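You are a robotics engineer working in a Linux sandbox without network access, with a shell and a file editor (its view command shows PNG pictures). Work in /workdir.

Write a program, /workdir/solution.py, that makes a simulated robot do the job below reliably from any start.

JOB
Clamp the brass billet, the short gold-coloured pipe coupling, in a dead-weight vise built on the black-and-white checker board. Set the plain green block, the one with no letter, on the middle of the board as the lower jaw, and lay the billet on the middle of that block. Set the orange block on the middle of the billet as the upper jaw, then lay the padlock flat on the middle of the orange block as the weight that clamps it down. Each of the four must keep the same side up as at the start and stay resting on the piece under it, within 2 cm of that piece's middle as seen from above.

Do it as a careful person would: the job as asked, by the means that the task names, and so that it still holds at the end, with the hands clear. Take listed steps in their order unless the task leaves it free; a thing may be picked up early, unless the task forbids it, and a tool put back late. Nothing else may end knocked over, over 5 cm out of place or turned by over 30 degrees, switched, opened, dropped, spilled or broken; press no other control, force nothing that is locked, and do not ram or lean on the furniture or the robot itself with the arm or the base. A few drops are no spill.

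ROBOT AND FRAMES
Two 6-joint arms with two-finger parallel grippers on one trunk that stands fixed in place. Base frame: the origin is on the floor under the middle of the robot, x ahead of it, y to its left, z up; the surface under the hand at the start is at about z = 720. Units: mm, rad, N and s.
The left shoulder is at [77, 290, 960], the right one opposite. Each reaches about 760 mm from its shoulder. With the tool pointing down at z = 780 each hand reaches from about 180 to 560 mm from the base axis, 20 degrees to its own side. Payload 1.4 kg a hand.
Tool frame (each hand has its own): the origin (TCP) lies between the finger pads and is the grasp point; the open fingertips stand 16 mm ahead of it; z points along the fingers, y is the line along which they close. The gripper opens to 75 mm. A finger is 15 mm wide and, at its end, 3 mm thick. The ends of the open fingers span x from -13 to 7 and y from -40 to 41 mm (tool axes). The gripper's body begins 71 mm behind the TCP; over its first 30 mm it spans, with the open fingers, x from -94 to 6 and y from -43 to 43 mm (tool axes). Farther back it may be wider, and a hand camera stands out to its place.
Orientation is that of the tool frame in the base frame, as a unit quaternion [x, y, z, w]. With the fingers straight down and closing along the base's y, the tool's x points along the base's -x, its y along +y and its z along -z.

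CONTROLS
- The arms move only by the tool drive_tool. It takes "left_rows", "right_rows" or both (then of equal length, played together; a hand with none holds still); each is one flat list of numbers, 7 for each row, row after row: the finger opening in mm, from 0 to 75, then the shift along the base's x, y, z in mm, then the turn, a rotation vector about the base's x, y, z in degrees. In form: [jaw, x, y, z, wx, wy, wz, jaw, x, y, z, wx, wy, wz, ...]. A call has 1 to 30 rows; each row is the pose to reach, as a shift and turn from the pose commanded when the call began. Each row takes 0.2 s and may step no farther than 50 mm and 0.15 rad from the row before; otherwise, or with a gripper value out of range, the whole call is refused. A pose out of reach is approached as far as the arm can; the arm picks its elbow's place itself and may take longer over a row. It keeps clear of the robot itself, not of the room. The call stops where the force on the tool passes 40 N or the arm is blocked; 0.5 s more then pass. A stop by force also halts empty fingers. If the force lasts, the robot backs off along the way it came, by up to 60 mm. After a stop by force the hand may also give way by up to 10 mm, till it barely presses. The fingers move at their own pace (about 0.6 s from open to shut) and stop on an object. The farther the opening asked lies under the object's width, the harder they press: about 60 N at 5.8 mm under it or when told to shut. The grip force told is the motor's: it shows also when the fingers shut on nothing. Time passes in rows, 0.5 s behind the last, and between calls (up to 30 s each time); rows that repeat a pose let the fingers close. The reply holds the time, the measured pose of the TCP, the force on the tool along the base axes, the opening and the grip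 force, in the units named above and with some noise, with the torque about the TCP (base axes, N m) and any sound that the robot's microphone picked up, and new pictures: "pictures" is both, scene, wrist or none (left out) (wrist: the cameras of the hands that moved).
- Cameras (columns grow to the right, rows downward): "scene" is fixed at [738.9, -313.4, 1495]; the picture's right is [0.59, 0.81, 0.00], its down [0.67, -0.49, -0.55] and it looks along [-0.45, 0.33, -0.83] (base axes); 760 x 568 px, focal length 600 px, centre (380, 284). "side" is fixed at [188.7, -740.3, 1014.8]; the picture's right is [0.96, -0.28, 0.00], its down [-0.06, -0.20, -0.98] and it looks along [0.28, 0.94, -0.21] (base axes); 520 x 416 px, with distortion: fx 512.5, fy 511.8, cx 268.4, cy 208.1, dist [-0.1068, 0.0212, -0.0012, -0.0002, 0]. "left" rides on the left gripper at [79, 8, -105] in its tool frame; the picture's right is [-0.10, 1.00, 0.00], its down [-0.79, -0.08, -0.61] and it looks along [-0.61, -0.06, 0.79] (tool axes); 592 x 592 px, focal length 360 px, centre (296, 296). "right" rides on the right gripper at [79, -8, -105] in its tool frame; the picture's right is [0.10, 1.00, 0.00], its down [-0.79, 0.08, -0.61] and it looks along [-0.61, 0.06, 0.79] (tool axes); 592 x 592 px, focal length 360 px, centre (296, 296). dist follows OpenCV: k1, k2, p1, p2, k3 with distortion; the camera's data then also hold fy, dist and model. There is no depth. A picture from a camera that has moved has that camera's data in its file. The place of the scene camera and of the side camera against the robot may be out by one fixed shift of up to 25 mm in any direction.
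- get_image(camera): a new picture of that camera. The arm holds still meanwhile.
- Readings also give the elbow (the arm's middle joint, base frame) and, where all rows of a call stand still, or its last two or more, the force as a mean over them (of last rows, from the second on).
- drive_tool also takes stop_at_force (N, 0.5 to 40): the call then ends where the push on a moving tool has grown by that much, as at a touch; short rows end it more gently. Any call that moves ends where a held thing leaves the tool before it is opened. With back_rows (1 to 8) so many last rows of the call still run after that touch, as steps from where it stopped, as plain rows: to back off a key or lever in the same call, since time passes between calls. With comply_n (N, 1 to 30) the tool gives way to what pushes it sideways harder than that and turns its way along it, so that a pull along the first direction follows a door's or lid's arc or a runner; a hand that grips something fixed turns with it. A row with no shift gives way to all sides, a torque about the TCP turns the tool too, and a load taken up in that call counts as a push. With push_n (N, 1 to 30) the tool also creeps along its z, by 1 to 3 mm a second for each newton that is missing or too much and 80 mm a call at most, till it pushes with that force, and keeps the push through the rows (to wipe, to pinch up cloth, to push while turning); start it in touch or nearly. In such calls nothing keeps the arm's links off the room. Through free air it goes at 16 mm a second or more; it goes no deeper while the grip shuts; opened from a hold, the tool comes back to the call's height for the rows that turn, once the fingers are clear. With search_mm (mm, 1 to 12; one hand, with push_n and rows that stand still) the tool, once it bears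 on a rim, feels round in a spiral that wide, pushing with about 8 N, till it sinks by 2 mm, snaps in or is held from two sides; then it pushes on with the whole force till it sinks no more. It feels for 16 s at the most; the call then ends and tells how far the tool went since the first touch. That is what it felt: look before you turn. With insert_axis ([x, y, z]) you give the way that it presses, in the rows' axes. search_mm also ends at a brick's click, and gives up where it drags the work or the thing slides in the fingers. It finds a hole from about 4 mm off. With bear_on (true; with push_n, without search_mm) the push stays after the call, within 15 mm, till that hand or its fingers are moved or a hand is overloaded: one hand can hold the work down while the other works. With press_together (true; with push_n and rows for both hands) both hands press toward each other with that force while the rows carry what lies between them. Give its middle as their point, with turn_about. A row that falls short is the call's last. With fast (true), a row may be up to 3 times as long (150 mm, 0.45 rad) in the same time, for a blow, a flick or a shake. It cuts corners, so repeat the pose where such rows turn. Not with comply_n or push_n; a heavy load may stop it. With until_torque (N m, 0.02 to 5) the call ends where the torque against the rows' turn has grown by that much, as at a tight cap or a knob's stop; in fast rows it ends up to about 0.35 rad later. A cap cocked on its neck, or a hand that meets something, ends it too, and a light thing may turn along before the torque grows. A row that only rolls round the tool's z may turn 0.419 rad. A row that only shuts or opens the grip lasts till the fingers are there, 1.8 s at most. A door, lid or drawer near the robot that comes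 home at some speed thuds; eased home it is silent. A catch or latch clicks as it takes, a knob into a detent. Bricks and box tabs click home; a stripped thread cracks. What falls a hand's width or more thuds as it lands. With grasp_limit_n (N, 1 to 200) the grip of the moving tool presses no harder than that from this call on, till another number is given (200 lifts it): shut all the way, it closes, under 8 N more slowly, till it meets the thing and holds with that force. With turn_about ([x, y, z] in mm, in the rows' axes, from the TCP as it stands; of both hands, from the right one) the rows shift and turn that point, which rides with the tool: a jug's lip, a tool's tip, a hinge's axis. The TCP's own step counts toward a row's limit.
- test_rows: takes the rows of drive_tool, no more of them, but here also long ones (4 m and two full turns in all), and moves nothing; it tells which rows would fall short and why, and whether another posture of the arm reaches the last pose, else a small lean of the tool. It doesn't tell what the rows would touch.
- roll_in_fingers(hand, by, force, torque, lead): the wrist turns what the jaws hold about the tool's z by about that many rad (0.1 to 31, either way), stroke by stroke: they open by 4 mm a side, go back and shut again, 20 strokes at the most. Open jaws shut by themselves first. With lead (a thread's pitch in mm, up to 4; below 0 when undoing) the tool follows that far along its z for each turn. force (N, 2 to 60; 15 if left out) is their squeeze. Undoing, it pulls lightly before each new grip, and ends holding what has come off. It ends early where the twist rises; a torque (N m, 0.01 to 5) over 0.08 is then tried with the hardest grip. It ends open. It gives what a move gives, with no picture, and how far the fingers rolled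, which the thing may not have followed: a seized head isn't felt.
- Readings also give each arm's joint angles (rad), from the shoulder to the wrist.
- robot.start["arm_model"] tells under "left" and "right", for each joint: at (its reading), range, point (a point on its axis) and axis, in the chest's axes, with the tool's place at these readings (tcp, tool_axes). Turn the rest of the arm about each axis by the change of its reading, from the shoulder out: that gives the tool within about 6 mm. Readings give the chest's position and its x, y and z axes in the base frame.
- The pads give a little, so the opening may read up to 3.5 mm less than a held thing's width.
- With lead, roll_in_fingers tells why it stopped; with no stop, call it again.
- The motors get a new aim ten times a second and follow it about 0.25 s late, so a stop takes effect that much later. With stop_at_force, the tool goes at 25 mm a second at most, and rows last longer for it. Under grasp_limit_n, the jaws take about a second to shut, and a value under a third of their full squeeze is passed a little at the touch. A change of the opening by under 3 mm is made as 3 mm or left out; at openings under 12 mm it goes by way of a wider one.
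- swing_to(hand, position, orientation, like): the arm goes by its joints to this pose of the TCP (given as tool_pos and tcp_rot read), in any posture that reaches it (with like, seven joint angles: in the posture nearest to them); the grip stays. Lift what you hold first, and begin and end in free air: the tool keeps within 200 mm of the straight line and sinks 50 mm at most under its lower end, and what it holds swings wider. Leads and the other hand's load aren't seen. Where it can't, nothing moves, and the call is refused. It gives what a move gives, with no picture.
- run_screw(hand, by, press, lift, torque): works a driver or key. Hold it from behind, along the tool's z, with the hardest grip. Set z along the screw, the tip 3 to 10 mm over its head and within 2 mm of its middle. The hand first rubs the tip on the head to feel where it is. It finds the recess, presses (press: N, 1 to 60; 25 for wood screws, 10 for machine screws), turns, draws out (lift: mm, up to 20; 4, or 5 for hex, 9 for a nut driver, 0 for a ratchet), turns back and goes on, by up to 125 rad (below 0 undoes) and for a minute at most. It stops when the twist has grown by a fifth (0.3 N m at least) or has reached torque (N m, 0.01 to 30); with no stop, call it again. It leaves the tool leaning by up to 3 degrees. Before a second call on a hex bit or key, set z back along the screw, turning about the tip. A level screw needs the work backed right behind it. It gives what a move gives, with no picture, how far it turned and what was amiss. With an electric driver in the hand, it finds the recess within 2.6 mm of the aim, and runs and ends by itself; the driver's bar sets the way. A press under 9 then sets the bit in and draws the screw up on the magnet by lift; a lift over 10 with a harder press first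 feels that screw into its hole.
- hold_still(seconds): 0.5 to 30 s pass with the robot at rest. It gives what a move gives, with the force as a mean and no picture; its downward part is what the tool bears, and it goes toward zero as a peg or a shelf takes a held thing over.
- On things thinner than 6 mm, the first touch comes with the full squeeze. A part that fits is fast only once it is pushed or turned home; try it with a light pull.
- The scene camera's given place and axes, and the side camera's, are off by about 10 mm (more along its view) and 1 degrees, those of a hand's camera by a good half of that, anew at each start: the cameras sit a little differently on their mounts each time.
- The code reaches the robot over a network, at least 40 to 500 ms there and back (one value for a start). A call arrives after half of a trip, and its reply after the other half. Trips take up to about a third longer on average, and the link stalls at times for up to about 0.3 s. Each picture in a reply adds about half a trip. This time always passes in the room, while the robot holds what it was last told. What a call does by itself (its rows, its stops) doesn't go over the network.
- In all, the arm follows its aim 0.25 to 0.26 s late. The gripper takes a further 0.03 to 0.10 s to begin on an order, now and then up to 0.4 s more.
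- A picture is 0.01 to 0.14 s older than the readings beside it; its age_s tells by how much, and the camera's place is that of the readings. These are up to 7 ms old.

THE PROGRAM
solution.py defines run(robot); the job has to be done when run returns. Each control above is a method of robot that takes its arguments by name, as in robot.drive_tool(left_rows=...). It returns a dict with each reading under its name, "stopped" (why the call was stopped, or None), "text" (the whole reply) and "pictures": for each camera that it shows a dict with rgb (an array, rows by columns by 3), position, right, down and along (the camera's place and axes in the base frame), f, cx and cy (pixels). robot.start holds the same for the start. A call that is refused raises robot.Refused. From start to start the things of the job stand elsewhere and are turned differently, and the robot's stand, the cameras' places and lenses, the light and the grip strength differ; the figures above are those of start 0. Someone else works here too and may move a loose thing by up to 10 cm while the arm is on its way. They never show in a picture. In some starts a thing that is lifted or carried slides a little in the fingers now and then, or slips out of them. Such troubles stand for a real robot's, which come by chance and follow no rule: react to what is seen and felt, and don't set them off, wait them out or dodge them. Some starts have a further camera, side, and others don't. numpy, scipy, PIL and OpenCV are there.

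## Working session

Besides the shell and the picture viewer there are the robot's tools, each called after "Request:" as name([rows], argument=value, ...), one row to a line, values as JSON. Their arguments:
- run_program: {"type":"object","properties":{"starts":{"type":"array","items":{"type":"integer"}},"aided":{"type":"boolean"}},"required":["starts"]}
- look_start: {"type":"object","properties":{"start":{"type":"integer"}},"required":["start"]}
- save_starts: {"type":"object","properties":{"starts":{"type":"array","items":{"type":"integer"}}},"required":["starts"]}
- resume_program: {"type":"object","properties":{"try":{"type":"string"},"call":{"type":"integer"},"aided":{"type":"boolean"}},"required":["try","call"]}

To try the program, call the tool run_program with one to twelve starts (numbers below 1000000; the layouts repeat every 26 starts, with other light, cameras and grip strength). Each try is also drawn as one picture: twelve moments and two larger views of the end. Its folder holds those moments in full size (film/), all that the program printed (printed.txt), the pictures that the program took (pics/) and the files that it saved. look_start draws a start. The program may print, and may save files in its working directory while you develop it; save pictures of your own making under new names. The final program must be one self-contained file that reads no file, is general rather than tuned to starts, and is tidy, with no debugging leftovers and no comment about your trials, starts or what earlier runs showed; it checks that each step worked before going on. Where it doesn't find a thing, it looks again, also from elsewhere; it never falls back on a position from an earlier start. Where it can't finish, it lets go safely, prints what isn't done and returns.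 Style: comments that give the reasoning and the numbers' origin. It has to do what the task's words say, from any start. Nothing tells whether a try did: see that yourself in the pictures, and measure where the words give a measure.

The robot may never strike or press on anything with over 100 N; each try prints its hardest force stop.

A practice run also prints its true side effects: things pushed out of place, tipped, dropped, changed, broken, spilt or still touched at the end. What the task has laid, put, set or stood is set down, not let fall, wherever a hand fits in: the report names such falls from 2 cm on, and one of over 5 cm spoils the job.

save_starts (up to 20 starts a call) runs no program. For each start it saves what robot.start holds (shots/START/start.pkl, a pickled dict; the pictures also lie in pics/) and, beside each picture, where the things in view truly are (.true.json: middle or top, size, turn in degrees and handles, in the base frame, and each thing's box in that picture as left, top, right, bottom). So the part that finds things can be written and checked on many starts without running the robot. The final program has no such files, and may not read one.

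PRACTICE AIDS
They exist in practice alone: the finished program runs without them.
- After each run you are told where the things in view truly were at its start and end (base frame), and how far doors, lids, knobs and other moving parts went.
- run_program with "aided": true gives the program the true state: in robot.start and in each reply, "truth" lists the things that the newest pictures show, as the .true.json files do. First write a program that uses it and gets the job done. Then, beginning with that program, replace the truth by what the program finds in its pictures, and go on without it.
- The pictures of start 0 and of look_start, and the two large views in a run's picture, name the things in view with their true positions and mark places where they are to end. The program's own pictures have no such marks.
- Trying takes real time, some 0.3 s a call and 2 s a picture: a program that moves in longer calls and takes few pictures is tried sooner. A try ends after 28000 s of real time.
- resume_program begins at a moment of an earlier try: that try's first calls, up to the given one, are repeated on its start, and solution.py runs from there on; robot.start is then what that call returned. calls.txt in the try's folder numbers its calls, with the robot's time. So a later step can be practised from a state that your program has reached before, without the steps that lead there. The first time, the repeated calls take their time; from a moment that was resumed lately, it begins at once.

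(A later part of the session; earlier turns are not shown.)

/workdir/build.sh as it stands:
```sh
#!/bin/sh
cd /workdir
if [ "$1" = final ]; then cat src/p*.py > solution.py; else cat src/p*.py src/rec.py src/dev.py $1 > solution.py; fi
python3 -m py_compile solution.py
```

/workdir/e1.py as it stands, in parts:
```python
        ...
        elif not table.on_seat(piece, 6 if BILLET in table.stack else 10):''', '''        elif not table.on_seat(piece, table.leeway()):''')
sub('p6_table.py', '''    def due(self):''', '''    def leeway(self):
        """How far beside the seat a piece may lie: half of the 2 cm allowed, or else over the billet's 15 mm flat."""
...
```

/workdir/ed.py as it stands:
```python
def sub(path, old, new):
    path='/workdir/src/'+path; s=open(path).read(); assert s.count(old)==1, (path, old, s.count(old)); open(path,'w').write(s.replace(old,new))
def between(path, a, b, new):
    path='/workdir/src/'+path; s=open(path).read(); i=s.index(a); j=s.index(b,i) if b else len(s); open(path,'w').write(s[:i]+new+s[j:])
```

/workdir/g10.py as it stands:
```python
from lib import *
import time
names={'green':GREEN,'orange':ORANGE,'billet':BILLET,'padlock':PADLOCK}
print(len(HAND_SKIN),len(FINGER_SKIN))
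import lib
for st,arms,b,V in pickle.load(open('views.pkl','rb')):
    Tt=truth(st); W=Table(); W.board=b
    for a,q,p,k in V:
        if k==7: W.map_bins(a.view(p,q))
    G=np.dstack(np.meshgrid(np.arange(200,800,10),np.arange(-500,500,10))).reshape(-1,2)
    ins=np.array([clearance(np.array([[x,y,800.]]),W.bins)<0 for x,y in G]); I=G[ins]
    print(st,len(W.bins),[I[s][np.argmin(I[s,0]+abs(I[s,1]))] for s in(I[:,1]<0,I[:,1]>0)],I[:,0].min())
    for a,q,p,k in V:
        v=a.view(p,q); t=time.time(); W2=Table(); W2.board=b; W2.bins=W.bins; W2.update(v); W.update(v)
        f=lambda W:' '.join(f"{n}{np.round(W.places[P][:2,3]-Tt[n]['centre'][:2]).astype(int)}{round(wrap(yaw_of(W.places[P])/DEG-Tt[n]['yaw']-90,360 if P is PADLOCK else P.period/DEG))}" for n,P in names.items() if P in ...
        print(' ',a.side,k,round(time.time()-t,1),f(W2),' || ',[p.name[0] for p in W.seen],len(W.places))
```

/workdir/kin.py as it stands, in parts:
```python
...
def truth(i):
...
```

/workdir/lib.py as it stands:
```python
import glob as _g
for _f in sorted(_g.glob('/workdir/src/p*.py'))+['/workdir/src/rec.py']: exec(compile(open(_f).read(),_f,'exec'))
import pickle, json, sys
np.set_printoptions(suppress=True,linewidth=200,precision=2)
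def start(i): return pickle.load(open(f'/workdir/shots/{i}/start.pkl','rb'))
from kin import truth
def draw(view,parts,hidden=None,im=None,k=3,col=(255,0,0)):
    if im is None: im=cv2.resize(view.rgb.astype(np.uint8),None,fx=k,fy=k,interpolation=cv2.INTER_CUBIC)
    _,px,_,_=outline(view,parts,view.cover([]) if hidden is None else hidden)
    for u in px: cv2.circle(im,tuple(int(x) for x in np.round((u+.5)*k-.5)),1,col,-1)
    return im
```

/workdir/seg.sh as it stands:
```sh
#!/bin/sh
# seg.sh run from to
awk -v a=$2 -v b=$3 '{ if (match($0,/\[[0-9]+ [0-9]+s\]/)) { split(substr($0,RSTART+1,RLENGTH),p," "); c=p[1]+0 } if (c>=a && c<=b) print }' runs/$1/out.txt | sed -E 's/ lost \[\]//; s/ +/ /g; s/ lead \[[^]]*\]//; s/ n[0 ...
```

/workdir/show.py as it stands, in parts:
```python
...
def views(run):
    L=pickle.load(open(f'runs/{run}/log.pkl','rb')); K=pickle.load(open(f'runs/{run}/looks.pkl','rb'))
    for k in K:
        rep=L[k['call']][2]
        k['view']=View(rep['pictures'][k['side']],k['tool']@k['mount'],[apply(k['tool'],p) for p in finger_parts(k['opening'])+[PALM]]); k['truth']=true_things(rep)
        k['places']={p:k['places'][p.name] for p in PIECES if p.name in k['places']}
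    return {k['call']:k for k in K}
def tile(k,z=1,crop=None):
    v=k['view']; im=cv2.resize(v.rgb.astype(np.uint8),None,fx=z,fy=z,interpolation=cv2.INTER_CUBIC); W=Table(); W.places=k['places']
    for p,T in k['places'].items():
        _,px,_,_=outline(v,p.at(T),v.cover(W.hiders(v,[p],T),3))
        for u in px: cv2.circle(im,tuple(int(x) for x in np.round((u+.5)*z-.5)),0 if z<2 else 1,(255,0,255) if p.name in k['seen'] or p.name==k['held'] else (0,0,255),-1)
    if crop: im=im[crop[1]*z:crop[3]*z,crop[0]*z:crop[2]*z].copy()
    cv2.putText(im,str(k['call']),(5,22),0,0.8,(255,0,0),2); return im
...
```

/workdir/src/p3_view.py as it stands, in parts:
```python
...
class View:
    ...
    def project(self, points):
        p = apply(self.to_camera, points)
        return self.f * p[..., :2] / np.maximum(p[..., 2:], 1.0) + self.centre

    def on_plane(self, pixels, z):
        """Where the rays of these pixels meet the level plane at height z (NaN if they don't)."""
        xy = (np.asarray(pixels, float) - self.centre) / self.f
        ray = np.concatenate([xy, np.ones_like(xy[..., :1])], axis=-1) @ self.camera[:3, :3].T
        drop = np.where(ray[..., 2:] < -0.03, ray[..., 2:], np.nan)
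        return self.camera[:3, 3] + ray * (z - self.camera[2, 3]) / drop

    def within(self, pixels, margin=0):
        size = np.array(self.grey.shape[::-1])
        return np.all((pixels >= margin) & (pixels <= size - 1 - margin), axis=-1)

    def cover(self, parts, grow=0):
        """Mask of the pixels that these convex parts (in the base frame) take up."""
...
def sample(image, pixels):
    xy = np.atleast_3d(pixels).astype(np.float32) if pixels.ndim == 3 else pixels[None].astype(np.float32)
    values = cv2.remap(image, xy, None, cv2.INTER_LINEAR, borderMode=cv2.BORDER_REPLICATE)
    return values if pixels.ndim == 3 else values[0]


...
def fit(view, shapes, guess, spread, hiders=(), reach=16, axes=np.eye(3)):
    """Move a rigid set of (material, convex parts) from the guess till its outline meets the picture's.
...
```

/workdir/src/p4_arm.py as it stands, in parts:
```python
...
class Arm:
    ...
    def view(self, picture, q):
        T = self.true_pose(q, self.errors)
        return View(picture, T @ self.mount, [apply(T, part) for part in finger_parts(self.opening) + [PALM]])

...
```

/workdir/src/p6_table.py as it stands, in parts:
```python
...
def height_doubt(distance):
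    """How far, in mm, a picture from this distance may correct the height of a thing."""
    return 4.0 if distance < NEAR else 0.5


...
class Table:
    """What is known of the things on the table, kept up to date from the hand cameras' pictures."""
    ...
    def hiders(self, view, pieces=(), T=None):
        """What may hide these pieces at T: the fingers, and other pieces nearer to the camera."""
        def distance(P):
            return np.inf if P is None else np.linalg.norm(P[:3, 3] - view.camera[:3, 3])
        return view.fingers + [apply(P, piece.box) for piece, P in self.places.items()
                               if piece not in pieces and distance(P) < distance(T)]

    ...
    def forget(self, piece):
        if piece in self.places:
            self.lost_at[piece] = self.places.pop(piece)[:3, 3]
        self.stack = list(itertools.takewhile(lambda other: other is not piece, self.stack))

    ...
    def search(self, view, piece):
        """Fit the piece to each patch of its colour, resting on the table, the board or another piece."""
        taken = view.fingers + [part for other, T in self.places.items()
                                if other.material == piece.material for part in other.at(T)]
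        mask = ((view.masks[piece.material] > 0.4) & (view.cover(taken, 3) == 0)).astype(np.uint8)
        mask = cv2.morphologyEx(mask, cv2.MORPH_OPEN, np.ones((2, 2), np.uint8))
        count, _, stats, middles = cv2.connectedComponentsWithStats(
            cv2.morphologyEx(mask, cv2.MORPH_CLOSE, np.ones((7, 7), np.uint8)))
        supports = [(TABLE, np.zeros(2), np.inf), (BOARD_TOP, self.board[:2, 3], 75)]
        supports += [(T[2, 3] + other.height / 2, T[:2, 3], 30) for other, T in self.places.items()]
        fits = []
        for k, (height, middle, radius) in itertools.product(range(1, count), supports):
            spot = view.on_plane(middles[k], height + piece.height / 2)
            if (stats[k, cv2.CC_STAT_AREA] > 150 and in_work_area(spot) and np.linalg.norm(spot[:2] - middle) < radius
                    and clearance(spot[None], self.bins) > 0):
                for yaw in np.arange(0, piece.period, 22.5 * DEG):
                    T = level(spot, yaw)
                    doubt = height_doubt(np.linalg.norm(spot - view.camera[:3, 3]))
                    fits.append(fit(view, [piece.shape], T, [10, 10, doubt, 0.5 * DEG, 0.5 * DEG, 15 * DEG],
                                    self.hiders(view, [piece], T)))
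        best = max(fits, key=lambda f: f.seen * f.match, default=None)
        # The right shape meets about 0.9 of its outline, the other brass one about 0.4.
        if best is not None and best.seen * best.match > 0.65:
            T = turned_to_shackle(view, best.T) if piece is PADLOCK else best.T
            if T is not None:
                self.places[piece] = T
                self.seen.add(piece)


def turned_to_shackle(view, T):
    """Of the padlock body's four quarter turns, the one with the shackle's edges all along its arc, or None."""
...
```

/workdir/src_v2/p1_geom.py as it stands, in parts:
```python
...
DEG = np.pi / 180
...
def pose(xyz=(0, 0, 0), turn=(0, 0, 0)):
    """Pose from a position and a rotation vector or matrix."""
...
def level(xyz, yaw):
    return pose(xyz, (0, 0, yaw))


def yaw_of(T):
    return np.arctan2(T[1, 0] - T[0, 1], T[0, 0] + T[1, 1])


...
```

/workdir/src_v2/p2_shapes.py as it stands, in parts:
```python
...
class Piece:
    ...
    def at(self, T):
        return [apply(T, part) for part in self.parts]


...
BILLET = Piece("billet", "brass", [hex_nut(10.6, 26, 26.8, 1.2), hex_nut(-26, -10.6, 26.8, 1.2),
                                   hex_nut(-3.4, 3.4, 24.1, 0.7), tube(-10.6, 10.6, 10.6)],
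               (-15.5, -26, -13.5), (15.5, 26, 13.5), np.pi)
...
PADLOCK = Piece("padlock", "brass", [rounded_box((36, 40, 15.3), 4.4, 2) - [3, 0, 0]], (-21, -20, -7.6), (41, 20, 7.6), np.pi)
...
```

```bash
cd /workdir && python3 g10.py 2>&1 | cut -c1-170 | head -150; ./seg.sh 009_start2 36 70
```

```text
2292 151
7 4 [array([ 610, -180]), array([630, 160])] 610
Traceback (most recent call last):
  File "/workdir/g10.py", line 16, in <module>
    print(' ',a.side,k,round(time.time()-t,1),f(W2),' || ',[p.name[0] for p in W.seen],len(W.places))
                                                            ^^^^^^
AttributeError: 'str' object has no attribute 'name'
 [36 93s] follow to [ 340. -150. 1010.] miss [-1.2 -0.2 -1.8 -0.3 0. -0. ] F [-0.1, -1.4, 0.7]
[37 94s] look tool [ 338.8 -150.2 1008.1] open 74.9 seen ['green', 'billet', 'orange'] lost ['padlock'] stack 0
[37 94s] LOCATE padlock
 [38 98s] follow to [ 440. -165. 1040.] miss [ 0.1 -1.6 1.6 -0. -0.1 0.1] F [3.6, 1.6, 1.3]
[39 99s] look tool [ 440.1 -166.6 1041.6] open 74.9 seen [] lost ['padlock'] stack 0
 [40 104s] follow to [ 240. -374.6 960. ] miss [-0.5 -0.9 1.3 -0.2 -0.4 -0.3] F [1.0, 1.2, 1.0]
 [41 108s] follow to [ 440. 165. 1040.] miss [-0.3 -0.3 -2.6 0.2 0.5 0.2] F [-2.5, 2.0, -2.6]
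[42 108s] look tool [ 439.7 164.6 1037.4] open 74.9 seen ['orange'] lost ['padlock'] stack 0
 [43 114s] follow to [240. 375.4 960. ] miss [ 0.2 -0.5 3.2 0.4 -0.8 -0.1] F [1.4, -0.4, 1.8]
 [44 118s] follow to [ 340. -150. 1010.] miss [-1.8 0.2 -0.5 -0.3 0. 0.1] F [-4.0, -3.3, -2.3]
[45 118s] look tool [ 338.2 -149.8 1009.5] open 74.9 seen ['green', 'billet', 'orange'] lost ['padlock'] stack 0
 [46 123s] follow to [ 240. -374.6 960. ] miss [ 1.4 -1. 0.4 -0.2 -0.3 -0.1] F [3.2, -0.6, 1.2]
 [47 127s] follow to [ 340. 150. 1010.] miss [ 1.1 -0.1 -1. 0.1 0.4 0.1] F [-0.9, 0.9, -1.0]
[48 128s] look tool [ 341. 149.8 1009. ] open 74.9 seen ['green', 'billet', 'orange'] lost ['padlock'] stack 0
 [49 133s] follow to [240. 375.4 960. ] miss [ 1.6 -0.5 -1.4 0. -0.2 -0. ] F [1.8, -0.6, 1.3]
 [50 137s] follow to [300. -60. 960.] miss [-1.3 1.5 -1.7 -0.2 0.3 -0.2] F [-3.0, -3.5, -2.0]
[51 138s] look tool [298.7 -58.5 958.3] open 74.9 seen ['green', 'billet', 'orange'] lost ['padlock'] stack 0
 [52 143s] follow to [ 240. -374.6 960. ] miss [ 0.4 0.3 -1.8 0.2 0.4 0.5] F [-1.6, 1.3, -1.7]
 [53 147s] follow to [300. 60. 960.] miss [ 1.5 0.9 -1.6 0.2 0.3 0.2] F [-3.0, 3.3, -1.6]
[54 148s] look tool [301.5 60.9 958.6] open 74.9 seen ['green', 'billet', 'orange', 'padlock'] stack 0
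[54 148s] TAKE green block heading 31 tilt 20 open 75.0 [381.7 125.1 739.3 30.5 -0.2 -0.1]
 [55 154s] follow to [240. 375.4 960. ] miss [ 0.5 -0.2 -2.1 0. 0.3 -0.2] F [-1.1, -2.5, -1.4]
 [56 160s] follow to [358.2 111.2 814.2] miss [ 1.9 0.8 3.2 0.4 -0. 0.1] F [-1.5, -2.9, 0.6]
[58 162s] look tool [360. 112. 817.3] open 74.9 seen ['green', 'orange'] stack 0
 [59 164s] follow to [365. 116.3 790.9] miss [ 1.6 2. 1.6 0.4 -0.5 0.1] F [0.9, 2.9, 0.9]
[60 165s] look tool [366.6 118.3 792.2] open 74.9 seen ['green', 'orange'] stack 0
 [61 168s] follow to [380.2 124.8 743.2] miss [ 0.4 0.3 1.5 0.1 -0. 0. ] F [-3.8, -4.8, 1.4]
[62 169s] look tool [380.7 125. 744.7] open 74.9 seen ['green'] stack 0
 [64 173s] follow to [382.4 127.2 760.3] miss [-1.4 -3. -6. -0.8 0.8 0. ] F [0.6, 0.6, -2.9]
[65 174s] look tool [381. 124.3 754.4] open 49.1 seen [] stack 0
 held green in hand [ 2.7 -0.1 5.2] pose [380.4 123.7 748.6 30.7 0.7 0.2] fit [0.99, 0.99, 1.0, 0.98, 0.73, 0.99]
[65 174s] PUT green block
 [66 180s] follow to [514.6 -77.5 775.8] miss [-1.2 0.3 2.1 -0.1 -0. -0.2] F [-5.5, -2.6, 0.6]
[67 180s] look tool [513.5 -77.4 777.8] open 49.1 seen ['orange'] stack 0
 held green in hand [2.9 0.2 4.8] pose [512.5 -77.8 772.4 30.4 0.6 0.1] fit [1.0, 1.0, 0.99, 0.99, 0.76, 0.99]
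 offset [-3.5 2.2 22.4] board True true [-2. -1. 48.] yaw -150.0 
 [68 183s] follow to [517. -79.6 761.5] miss [-3. -1.3 -1.4 -0.2 0.4 0.1] F [-3.5, -1.1, 2.1]
[69 184s] look tool [513.9 -80.9 760.1] open 49.1 seen ['orange'] stack 0
 held green in hand [ 3. -0.1 4.4] pose [512.8 -81.7 754.9 29.4 0.6 0.9] fit [0.99, 0.97, 0.98, 0.99, 0.71, 0.98]
 offset [-3.2 -1.7 4.9] board True true [-2. -5. 31.] yaw -150.0 
 [70 186s] follow to [517. -79.3 761.2] miss [-1.1 -0.4 -2.4 -0. 0.2 0.1] F [3.3, 1.2, -1.9]
```

```bash
cd /workdir && cat > t4.py <<'EOF'
from show import *
V=views('009_start2')
ims=[]
for c in (37,48,51,54):
    ims.append(tile(V[c],1))
cv2.imwrite('viz/a.png',np.vstack([np.hstack(ims[:2]),np.hstack(ims[2:])])[:,:,::-1])
for c in (37,45,48,51,54):
    k=V[c]; v=k['view']; t=k['truth'].get('padlock'); print(c,t and (t['centre'],t['yaw']))
    if t:
        T=level(t['centre'],(t['yaw']+90)*DEG)@pose([-10,0,0])
        f=fit(v,[PADLOCK.shape],T,[10,10,.5,.5*DEG,.5*DEG,15*DEG],v.fingers)
        print(f.seen,f.edged,f.match,f.T[:3,3],turned_to_shackle(v,f.T) is not None, v.project(T[:3,3]))
EOF
python3 t4.py; sed -i "s/\[p.name\[0\] for p in W.seen\]/[getattr(p,'name',p)[0] for p in W.seen]/" g10.py
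```

```text
37 ([361.0, -251.0, 727.0], -90.0)
1.0 0.6166666666666667 0.6166666666666667 [ 340.45 -252.04  726.93] True [188.39  99.74]
45 ([361.0, -251.0, 727.0], -90.0)
1.0 0.6166666666666667 0.6166666666666667 [ 341.16 -252.59  726.92] True [188.34  99.77]
48 ([361.0, -251.0, 727.0], -90.0)
0.0 0.0 0.0 [ 351. -251.  727.] False [-91.34 164.58]
51 ([361.0, -251.0, 727.0], -90.0)
0.5 0.9767441860465116 0.9767441860465116 [ 338.47 -251.65  726.95] True [33.42 48.55]
54 ([361.0, -251.0, 727.0], -90.0)
1.0 0.9555555555555556 0.9333333333333333 [ 339.46 -250.4   726.93] True [ 69.19 281.36]
```

View /workdir/viz/a.png

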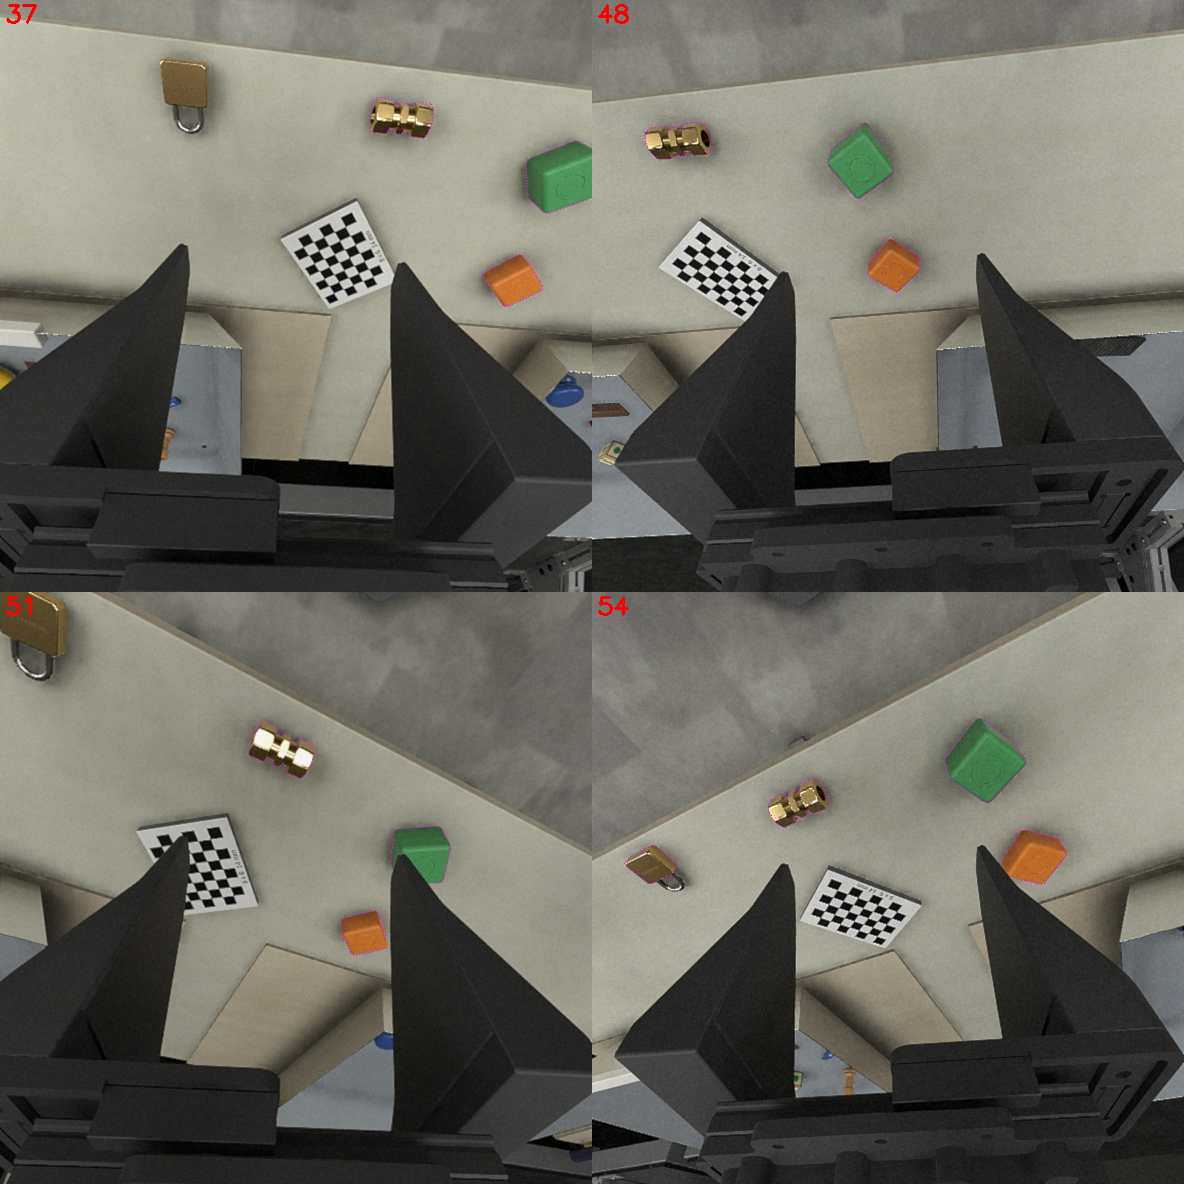

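```bash
cd /workdir && cat > t4.py <<'EOF'
from show import *
V=views('009_start2')
ims=[]
for c in (37,54):
    k=V[c]; v=k['view']; t=k['truth'].get('padlock')
    T=level([340,-252,727.6],(t['yaw']+90)*DEG)
    f=fit(v,[PADLOCK.shape],T,[10,10,.5,.5*DEG,.5*DEG,15*DEG],v.fingers)
    print(f.seen,f.edged,f.match,f.T[:3,3],yaw_of(f.T)/DEG, v.camera[:3,3])
    im=draw(v,PADLOCK.at(f.T),k=6); u=v.project(f.T[:3,3]).astype(int)*6
    ims.append(im[u[1]-250:u[1]+350,u[0]-300:u[0]+300])
cv2.imwrite('viz/a.png',np.hstack(ims)[:,:,::-1])
EOF
python3 t4.py; python3 g10.py 2>&1 | cut -c1-170 | head -70
```

```text
1.0 0.6 0.6 [ 340.22 -251.85  727.54] 0.016145762274658228 [ 262.23 -155.76 1098.99]
1.0 0.9555555555555556 0.9333333333333333 [ 339.27 -249.75  727.52] 0.021718049748502027 [ 219.79  100.37 1056.14]
2292 151
7 4 [array([ 610, -180]), array([630, 160])] 610
  right 1 1.6 green[10  1]-1 orange[9 1]3 billet[9 1]0  ||  ['b', 'b', 'g', 'o'] 3
  right 2 1.5 green[9 1]0 orange[9 0]2 billet[10  1]0  ||  ['b', 'b', 'g', 'o'] 3
  right 3 1.5 green[9 0]1 orange[9 0]-1 billet[9 0]0  ||  ['b', 'b', 'g', 'o'] 3
  right 4 1.4 green[10  1]0 orange[9 0]-1 billet[9 1]0  ||  ['b', 'b', 'g', 'o'] 3
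  right 5 1.6 orange[10  1]0  ||  ['b', 'o'] 3
  right 6 1.4 orange[10  1]0 billet[9 1]0  ||  ['b', 'b', 'g', 'o'] 3
  right 7 1.2   ||  ['b'] 3
  left 1 1.7 billet[9 0]0  ||  ['b', 'b', 'o'] 3
  left 2 1.6 billet[9 1]0  ||  ['b', 'b'] 3
  left 3 1.6 orange[10  1]1 billet[9 1]0 padlock[-1  2]1  ||  ['p', 'b', 'b', 'o'] 4
  left 4 1.6 orange[10  0]2 billet[9 1]0 padlock[0 3]1  ||  ['p', 'b', 'b', 'o'] 4
  left 5 1.4 orange[10  2]0  ||  ['b', 'b', 'o'] 4
  left 6 1.3 orange[10  1]0 billet[10  0]0  ||  ['b', 'b', 'g', 'o'] 4
  left 7 1.1 orange[8 0]1  ||  ['b', 'o'] 4
  right 8 1.2 billet[11  1]0  ||  ['b', 'b', 'g', 'o'] 4
  right 9 1.2 green[10  2]0 orange[10  0]-1 billet[11  1]0  ||  ['b', 'b', 'g', 'o'] 4
  right 10 1.4 green[8 0]-1 billet[9 3]0  ||  ['b', 'b', 'g', 'o'] 4
  right 11 1.5 green[10  6]0 orange[7 1]-2 billet[10  3]0  ||  ['b', 'b', 'g', 'o'] 4
  right 12 1.6 padlock[2 0]-1  ||  ['p', 'b'] 4
  right 13 1.8 padlock[1 0]0  ||  ['p', 'b', 'b'] 4
  right 14 1.6 orange[ 7 -4]-1 billet[ 8 -2]0 padlock[0 1]0  ||  ['p', 'b', 'b', 'o'] 4
  right 15 1.6 orange[ 6 -5]-2 billet[ 8 -3]-2  ||  ['p', 'b', 'b', 'o'] 4
  left 8 1.7 green[11 -2]0 billet[10  2]0  ||  ['b', 'g', 'o'] 4
  left 9 1.7 green[11 -1]0  ||  ['b', 'g'] 4
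  left 10 1.5 green[12 -1]0 orange[10 -1]3 billet[12 -1]0  ||  ['b', 'g', 'o'] 4
  left 11 1.7 green[13 -2]0 orange[ 7 -1]3 billet[7 3]3  ||  ['p', 'b', 'b', 'g', 'o'] 4
12 4 [array([ 590, -110]), array([590, 230])] 590
  right 1 1.9 green[-8  2]0 orange[-7  0]0 billet[-8  0]0  ||  ['b', 'b', 'g', 'o'] 3
  right 2 1.5 green[-7  0]-1 orange[-7 -1]-1 billet[-8 -1]-1  ||  ['b', 'b', 'g', 'o'] 3
  right 3 1.5 orange[-7 -1]0 billet[-9 -1]-1  ||  ['b', 'b', 'o'] 3
  right 4 1.6 orange[-6 -1]0 billet[-8  0]-1  ||  ['b', 'b', 'g', 'o'] 3
  right 5 1.3 billet[-8 -1]0  ||  ['b', 'b', 'o'] 3
  right 6 1.5 orange[-6 -2]-1 billet[-9 -1]-1  ||  ['b', 'b', 'o'] 3
  right 7 1.2 orange[-7 -1]-1 billet[-8  0]-1  ||  ['b', 'b', 'o'] 3
  left 1 1.4 billet[-9 -2]-1  ||  ['b', 'b'] 3
  left 2 1.5 billet[-7 -1]-1 padlock[-19   0]-1  ||  ['p', 'b', 'b'] 4
  left 3 1.2 billet[-8 -1]0 padlock[-20   0]1  ||  ['p', 'b', 'b'] 4
  left 4 1.4 billet[-7 -2]0 padlock[-19  -1]0  ||  ['p', 'b', 'b'] 4
  left 5 1.4 billet[-8 -1]0 padlock[-20   0]0  ||  ['p', 'b', 'b', 'o'] 4
  left 6 1.5 orange[-8 -3]1 billet[-8 -1]0  ||  ['p', 'b', 'b', 'o'] 4
  left 7 1.2 orange[-10   0]-1 billet[-11   2]0  ||  ['b', 'b', 'o'] 4
  right 8 1.3 orange[-6  0]0 billet[-9  0]-1  ||  ['b', 'b', 'o'] 4
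  right 9 1.3 orange[-9  1]-1 billet[-10   2]0  ||  ['b', 'b', 'o'] 4
  right 10 1.3 green[-9  2]-1 orange[-6  3]0 billet[-9  1]-1  ||  ['b', 'b', 'g', 'o'] 4
  right 11 1.3 orange[-4  3]-2 billet[-8  1]-1  ||  ['b', 'b', 'o'] 4
  right 12 1.5 padlock[-21   0]0  ||  ['p', 'b', 'b'] 4
  right 13 1.5 padlock[-21   0]-1  ||  ['p', 'b', 'b'] 4
  right 14 1.5 orange[-7  2]-2 billet[-9  1]0 padlock[-21   0]0  ||  ['p', 'b', 'b', 'o'] 4
  right 15 1.5 orange[-8 -3]1 billet[-9 -1]-1  ||  ['p', 'b', 'b', 'o'] 4
  left 8 1.6 green[-7 -3]-1 padlock[-21   2]0  ||  ['p', 'b', 'g'] 4
  left 9 1.6 green[-7 -2]-1 billet[-10  -2]0  ||  ['p', 'b', 'g', 'o'] 4
  left 10 1.3 green[-6 -1]-1 orange[-11  -4]-1  ||  ['b', 'b', 'g', 'o'] 4
  left 11 1.4 green[-6 -2]-1 billet[-13   2]2 padlock[-22   5]0  ||  ['p', 'b', 'b', 'g', 'o'] 4
18 4 [array([ 600, -170]), array([600, 170])] 590
  right 1 1.6 green[-11   6]3 orange[-10  12]2 billet[-9  7]1  ||  ['b', 'b', 'g', 'o'] 3
  right 2 1.2 green[-10   6]2 orange[-9 11]2 billet[-9  7]1  ||  ['b', 'b', 'g', 'o'] 3
  right 3 1.1 orange[-9 12]1 billet[-8  8]1  ||  ['b', 'b', 'o'] 3
  right 4 1.1 green[-12   8]2 orange[-11  13]1 billet[-10   9]1  ||  ['b', 'b', 'g', 'o'] 3
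  right 5 1.2 orange[-9 12]1  ||  ['b', 'o'] 3
  right 6 1.4 orange[-9 12]0 billet[-9  9]1  ||  ['b', 'b', 'o'] 3
  right 7 1.0 orange[-9 12]1  ||  ['b', 'o'] 3
  left 1 1.5 orange[-10  12]1 billet[-10   8]1  ||  ['b', 'b', 'o'] 3
  left 2 1.4 orange[-9 11]2  ||  ['b', 'o'] 3
  left 3 1.3 orange[-9 12]2 padlock[-13   9]3  ||  ['p', 'b', 'b', 'o'] 4
  left 4 1.3 orange[-9 12]1 padlock[-14   8]2  ||  ['p', 'b', 'b', 'o'] 4
  left 5 1.1 orange[-8 11]2  ||  ['p', 'b', 'o'] 4
  left 6 1.3 orange[-10  12]1 billet[-10   8]2 padlock[-15   8]1  ||  ['p', 'b', 'b', 'o'] 4
  left 7 1.0 orange[-8 12]1  ||  ['b', 'o'] 4
```

View /workdir/viz/a.png

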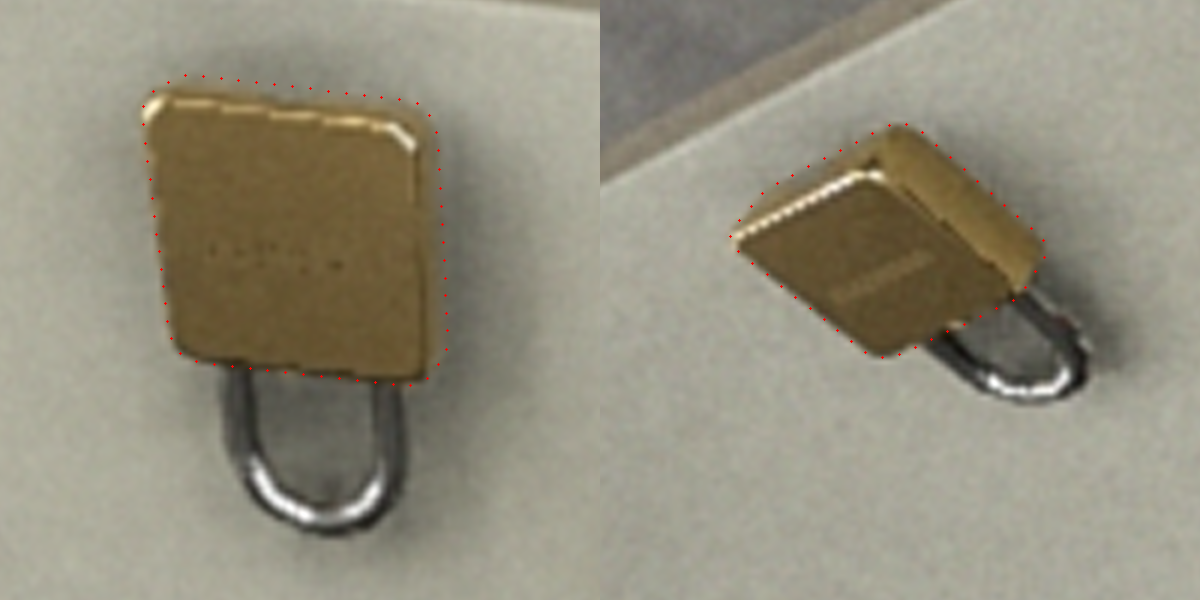

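```bash
cd /workdir && cat > t5.py <<'EOF'
from show import *
print({n:sorted({tuple(truth(i)[n]['size']) for i in range(26)}) for n in ('green','orange','billet','padlock','board')})
for run in sys.argv[1:]:
  V=views(run)
  print(run)
  for c in sorted(V):
    k=V[c]; v=k['view']; W=Table(); W.places=dict(k['places'])
    if PADLOCK not in W.places:
        later=[V[d]['places'][PADLOCK] for d in sorted(V) if PADLOCK in V[d]['places']]
        if later: W.places[PADLOCK]=later[0]
    s=''
    for p,T in W.places.items():
        if p.name==k['held'] or T[2,3]>745: continue
        f=fit(v,[p.shape],T,[10,10,15,.5*DEG,.5*DEG,15*DEG],W.hiders(v,[p],T))
        if f.seen>.8 and f.edged>.8: s+=f" {p.name[0]} d{np.linalg.norm(T[:3,3]-v.camera[:3,3]):.0f} dz{f.T[2,3]-720-p.height/2:5.1f} e{f.edged:.2f}"
    if ' p ' in s: print(c,k['side'],s)
EOF
python3 t5.py 009_start2 009_start0 009_start3 009_start22
```

```text
{'green': [(50.0, 50.0, 40.0)], 'orange': [(50.0, 50.0, 30.0)], 'billet': [(52.0, 31.0, 27.0)], 'padlock': [(40.0, 62.0, 15.0)], 'board': [(130.0, 100.0, 10.0)]}
009_start2
37 right  o d537 dz -5.3 e1.00 p d391 dz-19.4 e0.82
45 right  o d538 dz -5.6 e1.00 p d392 dz-17.3 e0.88
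54 left  g d357 dz -2.9 e0.96 b d378 dz -4.7 e0.87 o d442 dz -4.5 e1.00 p d495 dz -3.2 e0.96
202 right  p d197 dz -1.5 e0.96
204 right  p d150 dz -1.3 e0.97
206 right  p d127 dz -1.1 e0.96
009_start0
37 right  g d476 dz -4.1 e0.97 b d439 dz -5.1 e0.83 o d549 dz -5.4 e1.00 p d417 dz -4.3 e0.90
142 right  p d219 dz -2.4 e0.99
144 right  p d169 dz -2.0 e0.96
146 right  p d146 dz -2.2 e0.93
148 right  p d144 dz -2.1 e0.97
009_start3
37 right  g d464 dz -2.3 e1.00 o d538 dz -2.8 e1.00 p d433 dz -2.2 e0.95
119 right  p d217 dz -2.6 e0.95
121 right  p d166 dz -2.6 e1.00
123 right  p d143 dz -2.7 e0.95
009_start22
37 right  g d497 dz -6.2 e1.00 p d431 dz -5.9 e0.95
98 left  o d204 dz -0.7 e0.99 p d255 dz  0.1 e0.97
121 right  p d209 dz -2.3 e0.99
123 right  p d162 dz -2.5 e0.94
125 right  p d140 dz -2.4 e0.90
```

```bash
cd /workdir && cat > t6.py <<'EOF'
from show import *
import glob, multiprocessing as mp
def one(run):
    V=views(run); out=[]
    for c in sorted(V)[::2]:
        k=V[c]; v=k['view']
        if k['held']: continue
        for P,other in ((BILLET,PADLOCK),(PADLOCK,BILLET),(BILLET,BILLET),(PADLOCK,PADLOCK)):
            T0=k['places'].get(other)
            if T0 is None or not v.within(v.project(T0[:3,3]),40) or T0[2,3]>745: continue
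            if sample(v.cover(v.fingers,25),v.project(T0[:3,3])[None])[0]: continue
            spot=v.on_plane(v.project(T0[:3,3]),720+P.height/2); d=np.linalg.norm(spot-v.camera[:3,3])
            fs=[fit(v,[P.shape],level(spot,y),[10,10,height_doubt(d),.5*DEG,.5*DEG,15*DEG],v.fingers) for y in np.arange(0,P.period,22.5*DEG)]
            b=max(fs,key=lambda f:f.seen*f.match)
            out.append((P.name,other.name,round(b.seen*b.match,2),round(d),b.edged))
    return out
runs=[r.split('/')[1] for r in glob.glob('runs/009_*')]
R=sum(mp.Pool(6).map(one,runs),[])
for a in ('billet','padlock'):
    for b in ('billet','padlock'):
        print(a,'on',b,sorted(float(r[2]) for r in R if r[0]==a and r[1]==b))
EOF
nproc; time python3 t6.py
```

```text
2
Still running in the background as job /tmp/bash_jobs.1000/5fc0e7ef01f7 (pid 3566).
```

```bash
kill -- -$(cat /tmp/bash_jobs.1000/5fc0e7ef01f7/pid); cd /workdir && sed -i 's/mp.Pool(6).map(one,runs)/map(one,runs)/' t6.py && time OMP_NUM_THREADS=1 timeout 400 python3 t6.py
```

```text
billet on billet [0.41, 0.61, 0.66, 0.68, 0.71, 0.71, 0.75, 0.77, 0.77, 0.81, 0.86, 0.86, 0.86, 0.89, 0.89, 0.9, 0.9, 0.91, 0.92, 0.92, 0.92, 0.93, 0.94, 0.95, 0.96, 0.97]
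billet on padlock [0.14, 0.21, 0.22, 0.24, 0.24, 0.24, 0.25, 0.25, 0.28]
padlock on billet [0.17, 0.24, 0.24, 0.26, 0.27, 0.28, 0.29, 0.3, 0.3, 0.31, 0.31, 0.34, 0.35, 0.4, 0.41, 0.42, 0.44, 0.49, 0.5, 0.52, 0.53, 0.54, 0.54, 0.56, 0.6, 0.76]
padlock on padlock [0.56, 0.87, 0.92, 0.93, 0.93, 0.94, 0.94, 0.95, 0.99]
real	0m11.906s
user	0m11.144s
sys	0m0.561s
```

```bash
cd /workdir && cat > t7.py <<'EOF'
import json,glob,collections
C=collections.defaultdict(list)
for i in range(26):
    seen={}
    for f in glob.glob(f'shots/{i}/pics/*.true.json'):
        d=json.load(open(f)); d=d if isinstance(d,list) else d.get('things',d)
        for t in d: seen[(t['name'],tuple(t.get('centre',t.get('top',[]))))]=t
    for (n,c),t in seen.items(): C[n].append((i,c,t.get('size')))
for n,L in C.items(): print(n,len(L),[ (i,tuple(int(x) for x in c)) for i,c,s in L][:6])
EOF
python3 t7.py | cut -c1-260
```

```text
toy block 52 [(0, (413, 91, 740)), (0, (540, 121, 735)), (1, (446, 127, 740)), (1, (608, 121, 735)), (2, (391, 126, 740)), (2, (528, 147, 735))]
checker board 26 [(0, (597, -53, 725)), (1, (559, -42, 725)), (2, (525, -75, 725)), (3, (575, -128, 725)), (4, (560, -9, 725)), (5, (500, -116, 725))]
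brass coupling 26 [(0, (393, 12, 734)), (1, (387, 21, 734)), (2, (355, -51, 734)), (3, (499, -8, 734)), (4, (383, -72, 734)), (5, (335, -21, 734))]
padlock 26 [(0, (404, -221, 727)), (1, (413, -82, 727)), (2, (361, -251, 727)), (3, (456, -210, 727)), (4, (407, -182, 727)), (5, (442, -215, 727))]
yo-yo 2 [(2, (727, 325, 748)), (5, (727, 325, 748))]
door stop 1 [(20, (754, 407, 745))]
```

```bash
cd /workdir && cat > e2.py <<'EOF'
from ed import *
sub('p6_table.py', '''        taken = view.fingers + [part for other, T in self.places.items()
                                if other.material == piece.material for part in other.at(T)]
''', '''        # From afar the billet may pass for the padlock's body, though not the other way round.
        taken = view.fingers + (BILLET.at(self.places[BILLET]) if piece is PADLOCK and BILLET in self.places else [])
''')
sub('p6_table.py', '''        # The right shape meets about 0.9 of its outline, the other brass one about 0.4.
        if best is not None and best.seen * best.match > 0.65:
            T = turned_to_shackle(view, best.T) if piece is PADLOCK else best.T
            if T is not None:
                self.places[piece] = T
                self.seen.add(piece)
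''', '''        # The right shape meets 0.6 to 1 of its outline, the other brass one about 0.3.
        if best is not None and best.seen * best.match > 0.55:
            T = turned_to_shackle(view, best.T) if piece is PADLOCK else best.T
            if T is not None:
                for other, P in list(self.places.items()):
                    if other not in self.seen and np.all(np.abs(P[:3, 3] - T[:3, 3]) < (20, 20, 12)):
                        self.forget(other)   # two things are not in one place
                self.places[piece] = T
                self.seen.add(piece)
''')
EOF
python3 e2.py && ./build.sh
```

```text
(no output)
```

Request:
run_program(starts=[0,5,9,10,15,16,23,24], aided=true)

```text
start 0: the program ran to its end; ended at 281 s after 135 calls; force stops 0; side effects: none; picture: runs/011_start0/film.png
truly, at the start (base frame, mm): toy block middle [413.0, 91.0, 740.0], turned 37.0 degrees; checker board middle [597.0, -53.0, 725.0], turned -63.0 degrees; brass coupling middle [393.0, 12.0, 734.0], turned -90.0 degrees; toy block middle [540.0, 121.0, 735.0], turned 69.0 degrees; padlock middle [404.0, -221.0, 727.0], turned -90.0 degrees
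truly, at the end (base frame, mm): toy block middle [597.0, -54.0, 750.0], turned 29.0 degrees; checker board middle [597.0, -53.0, 725.0], turned -63.0 degrees; brass coupling middle [605.0, -51.0, 783.0], turned -76.0 degrees; toy block middle [605.0, -52.0, 812.0], turned 59.0 degrees; padlock middle [612.0, -47.0, 835.0], turned -61.0 degrees
The vise stands: green block, billet, orange block, padlock.

start 5: the program ran to its end; ended at 301 s after 128 calls; force stops 0; side effects: none; picture: runs/011_start5/film.png
truly, at the start (base frame, mm): toy block middle [381.0, 110.0, 740.0], turned -90.0 degrees; checker board middle [500.0, -116.0, 725.0], turned 13.0 degrees; brass coupling middle [335.0, -21.0, 734.0], turned -90.0 degrees; toy block middle [511.0, 120.0, 735.0], turned -90.0 degrees; padlock middle [442.0, -215.0, 727.0], turned -90.0 degrees; yo-yo middle [727.0, 325.0, 748.0], turned -89.0 degrees
truly, at the end (base frame, mm): toy block middle [497.0, -116.0, 750.0], turned 150.0 degrees; checker board middle [500.0, -116.0, 725.0], turned 13.0 degrees; brass coupling middle [497.0, -114.0, 783.0], turned -15.0 degrees; toy block middle [496.0, -112.0, 812.0], turned -134.0 degrees; padlock middle [505.0, -113.0, 835.0], turned -75.0 degrees
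The vise stands: green block, billet, orange block, padlock.

start 9: the program ran to its end; ended at 293 s after 128 calls; force stops 0; side effects: none; picture: runs/011_start9/film.png
truly, at the start (base frame, mm): toy block middle [340.0, 122.0, 740.0], turned 98.0 degrees; checker board middle [517.0, -128.0, 725.0], turned 106.0 degrees; brass coupling middle [498.0, -3.0, 734.0], turned -90.0 degrees; toy block middle [415.0, 136.0, 735.0], turned -169.0 degrees; padlock middle [380.0, -183.0, 727.0], turned -90.0 degrees
truly, at the end (base frame, mm): toy block middle [513.0, -130.0, 750.0], turned -15.0 degrees; checker board middle [517.0, -128.0, 725.0], turned 106.0 degrees; brass coupling middle [510.0, -129.0, 783.0], turned -92.0 degrees; toy block middle [507.0, -130.0, 812.0], turned 179.0 degrees; padlock middle [518.0, -134.0, 835.0], turned -106.0 degrees
The vise stands: green block, billet, orange block, padlock.

start 10: the program ran to its end; ended at 284 s after 120 calls; force stops 0; side effects: none; picture: runs/011_start10/film.png
truly, at the start (base frame, mm): toy block middle [428.0, 125.0, 740.0], turned 36.0 degrees; checker board middle [546.0, -121.0, 725.0], turned 101.0 degrees; brass coupling middle [397.0, -39.0, 734.0], turned -90.0 degrees; toy block middle [586.0, 113.0, 735.0], turned -55.0 degrees; padlock middle [406.0, -144.0, 727.0], turned -90.0 degrees
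truly, at the end (base frame, mm): toy block middle [541.0, -122.0, 750.0], turned -16.0 degrees; checker board middle [546.0, -121.0, 725.0], turned 101.0 degrees; brass coupling middle [531.0, -123.0, 783.0], turned -91.0 degrees; toy block middle [532.0, -123.0, 812.0], turned -136.0 degrees; padlock middle [539.0, -122.0, 835.0], turned -77.0 degrees
The vise stands: green block, billet, orange block, padlock.

start 15: the program ran to its end; ended at 311 s after 126 calls; force stops 0; side effects: none; picture: runs/011_start15/film.png
truly, at the start (base frame, mm): toy block middle [387.0, 127.0, 740.0], turned 5.0 degrees; checker board middle [573.0, -99.0, 725.0], turned 90.0 degrees; brass coupling middle [439.0, -86.0, 734.0], turned -90.0 degrees; toy block middle [540.0, 148.0, 735.0], turned 176.0 degrees; padlock middle [475.0, -188.0, 727.0], turned -90.0 degrees
truly, at the end (base frame, mm): toy block middle [571.0, -98.0, 750.0], turned 45.0 degrees; checker board middle [573.0, -99.0, 725.0], turned 90.0 degrees; brass coupling middle [569.0, -98.0, 783.0], turned -89.0 degrees; toy block middle [570.0, -93.0, 812.0], turned 135.0 degrees; padlock middle [578.0, -99.0, 835.0], turned -105.0 degrees
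The vise stands: green block, billet, orange block, padlock.

start 16: the program ran to its end; ended at 294 s after 128 calls; force stops 0; side effects: none; picture: runs/011_start16/film.png
truly, at the start (base frame, mm): toy block middle [436.0, 126.0, 740.0], turned 87.0 degrees; checker board middle [618.0, 14.0, 725.0], turned -170.0 degrees; brass coupling middle [476.0, -67.0, 734.0], turned -90.0 degrees; toy block middle [589.0, 118.0, 735.0], turned 79.0 degrees; padlock middle [457.0, -260.0, 727.0], turned -90.0 degrees
truly, at the end (base frame, mm): toy block middle [617.0, 10.0, 750.0], turned 59.0 degrees; checker board middle [618.0, 14.0, 725.0], turned -170.0 degrees; brass coupling middle [616.0, 11.0, 783.0], turned -62.0 degrees; toy block middle [615.0, 11.0, 812.0], turned 58.0 degrees; padlock middle [625.0, 14.0, 835.0], turned -62.0 degrees
The vise stands: green block, billet, orange block, padlock.

start 23: the program ran to its end; ended at 272 s after 119 calls; force stops 0; side effects: none; picture: runs/011_start23/film.png
truly, at the start (base frame, mm): toy block middle [369.0, 49.0, 740.0], turned -89.0 degrees; checker board middle [529.0, -84.0, 725.0], turned 121.0 degrees; brass coupling middle [350.0, -131.0, 734.0], turned -90.0 degrees; toy block middle [453.0, 70.0, 735.0], turned 106.0 degrees; padlock middle [379.0, -197.0, 727.0], turned -90.0 degrees
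truly, at the end (base frame, mm): toy block middle [527.0, -84.0, 750.0], turned -62.0 degrees; checker board middle [529.0, -84.0, 725.0], turned 121.0 degrees; brass coupling middle [523.0, -86.0, 783.0], turned -62.0 degrees; toy block middle [520.0, -88.0, 812.0], turned 118.0 degrees; padlock middle [530.0, -84.0, 835.0], turned -62.0 degrees
The vise stands: green block, billet, orange block, padlock.

start 24: the program ran to its end; ended at 269 s after 127 calls; force stops 0; side effects: none; picture: runs/011_start24/film.png
truly, at the start (base frame, mm): toy block middle [350.0, 162.0, 740.0], turned -177.0 degrees; checker board middle [501.0, -31.0, 725.0], turned 11.0 degrees; brass coupling middle [390.0, 88.0, 734.0], turned -90.0 degrees; toy block middle [467.0, 155.0, 735.0], turned 75.0 degrees; padlock middle [360.0, 6.0, 727.0], turned -90.0 degrees
truly, at the end (base frame, mm): toy block middle [500.0, -31.0, 750.0], turned 103.0 degrees; checker board middle [501.0, -31.0, 725.0], turned 11.0 degrees; brass coupling middle [496.0, -30.0, 783.0], turned -151.0 degrees; toy block middle [497.0, -31.0, 812.0], turned 59.0 degrees; padlock middle [508.0, -24.0, 835.0], turned -60.0 degrees
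The vise stands: green block, billet, orange block, padlock.
```

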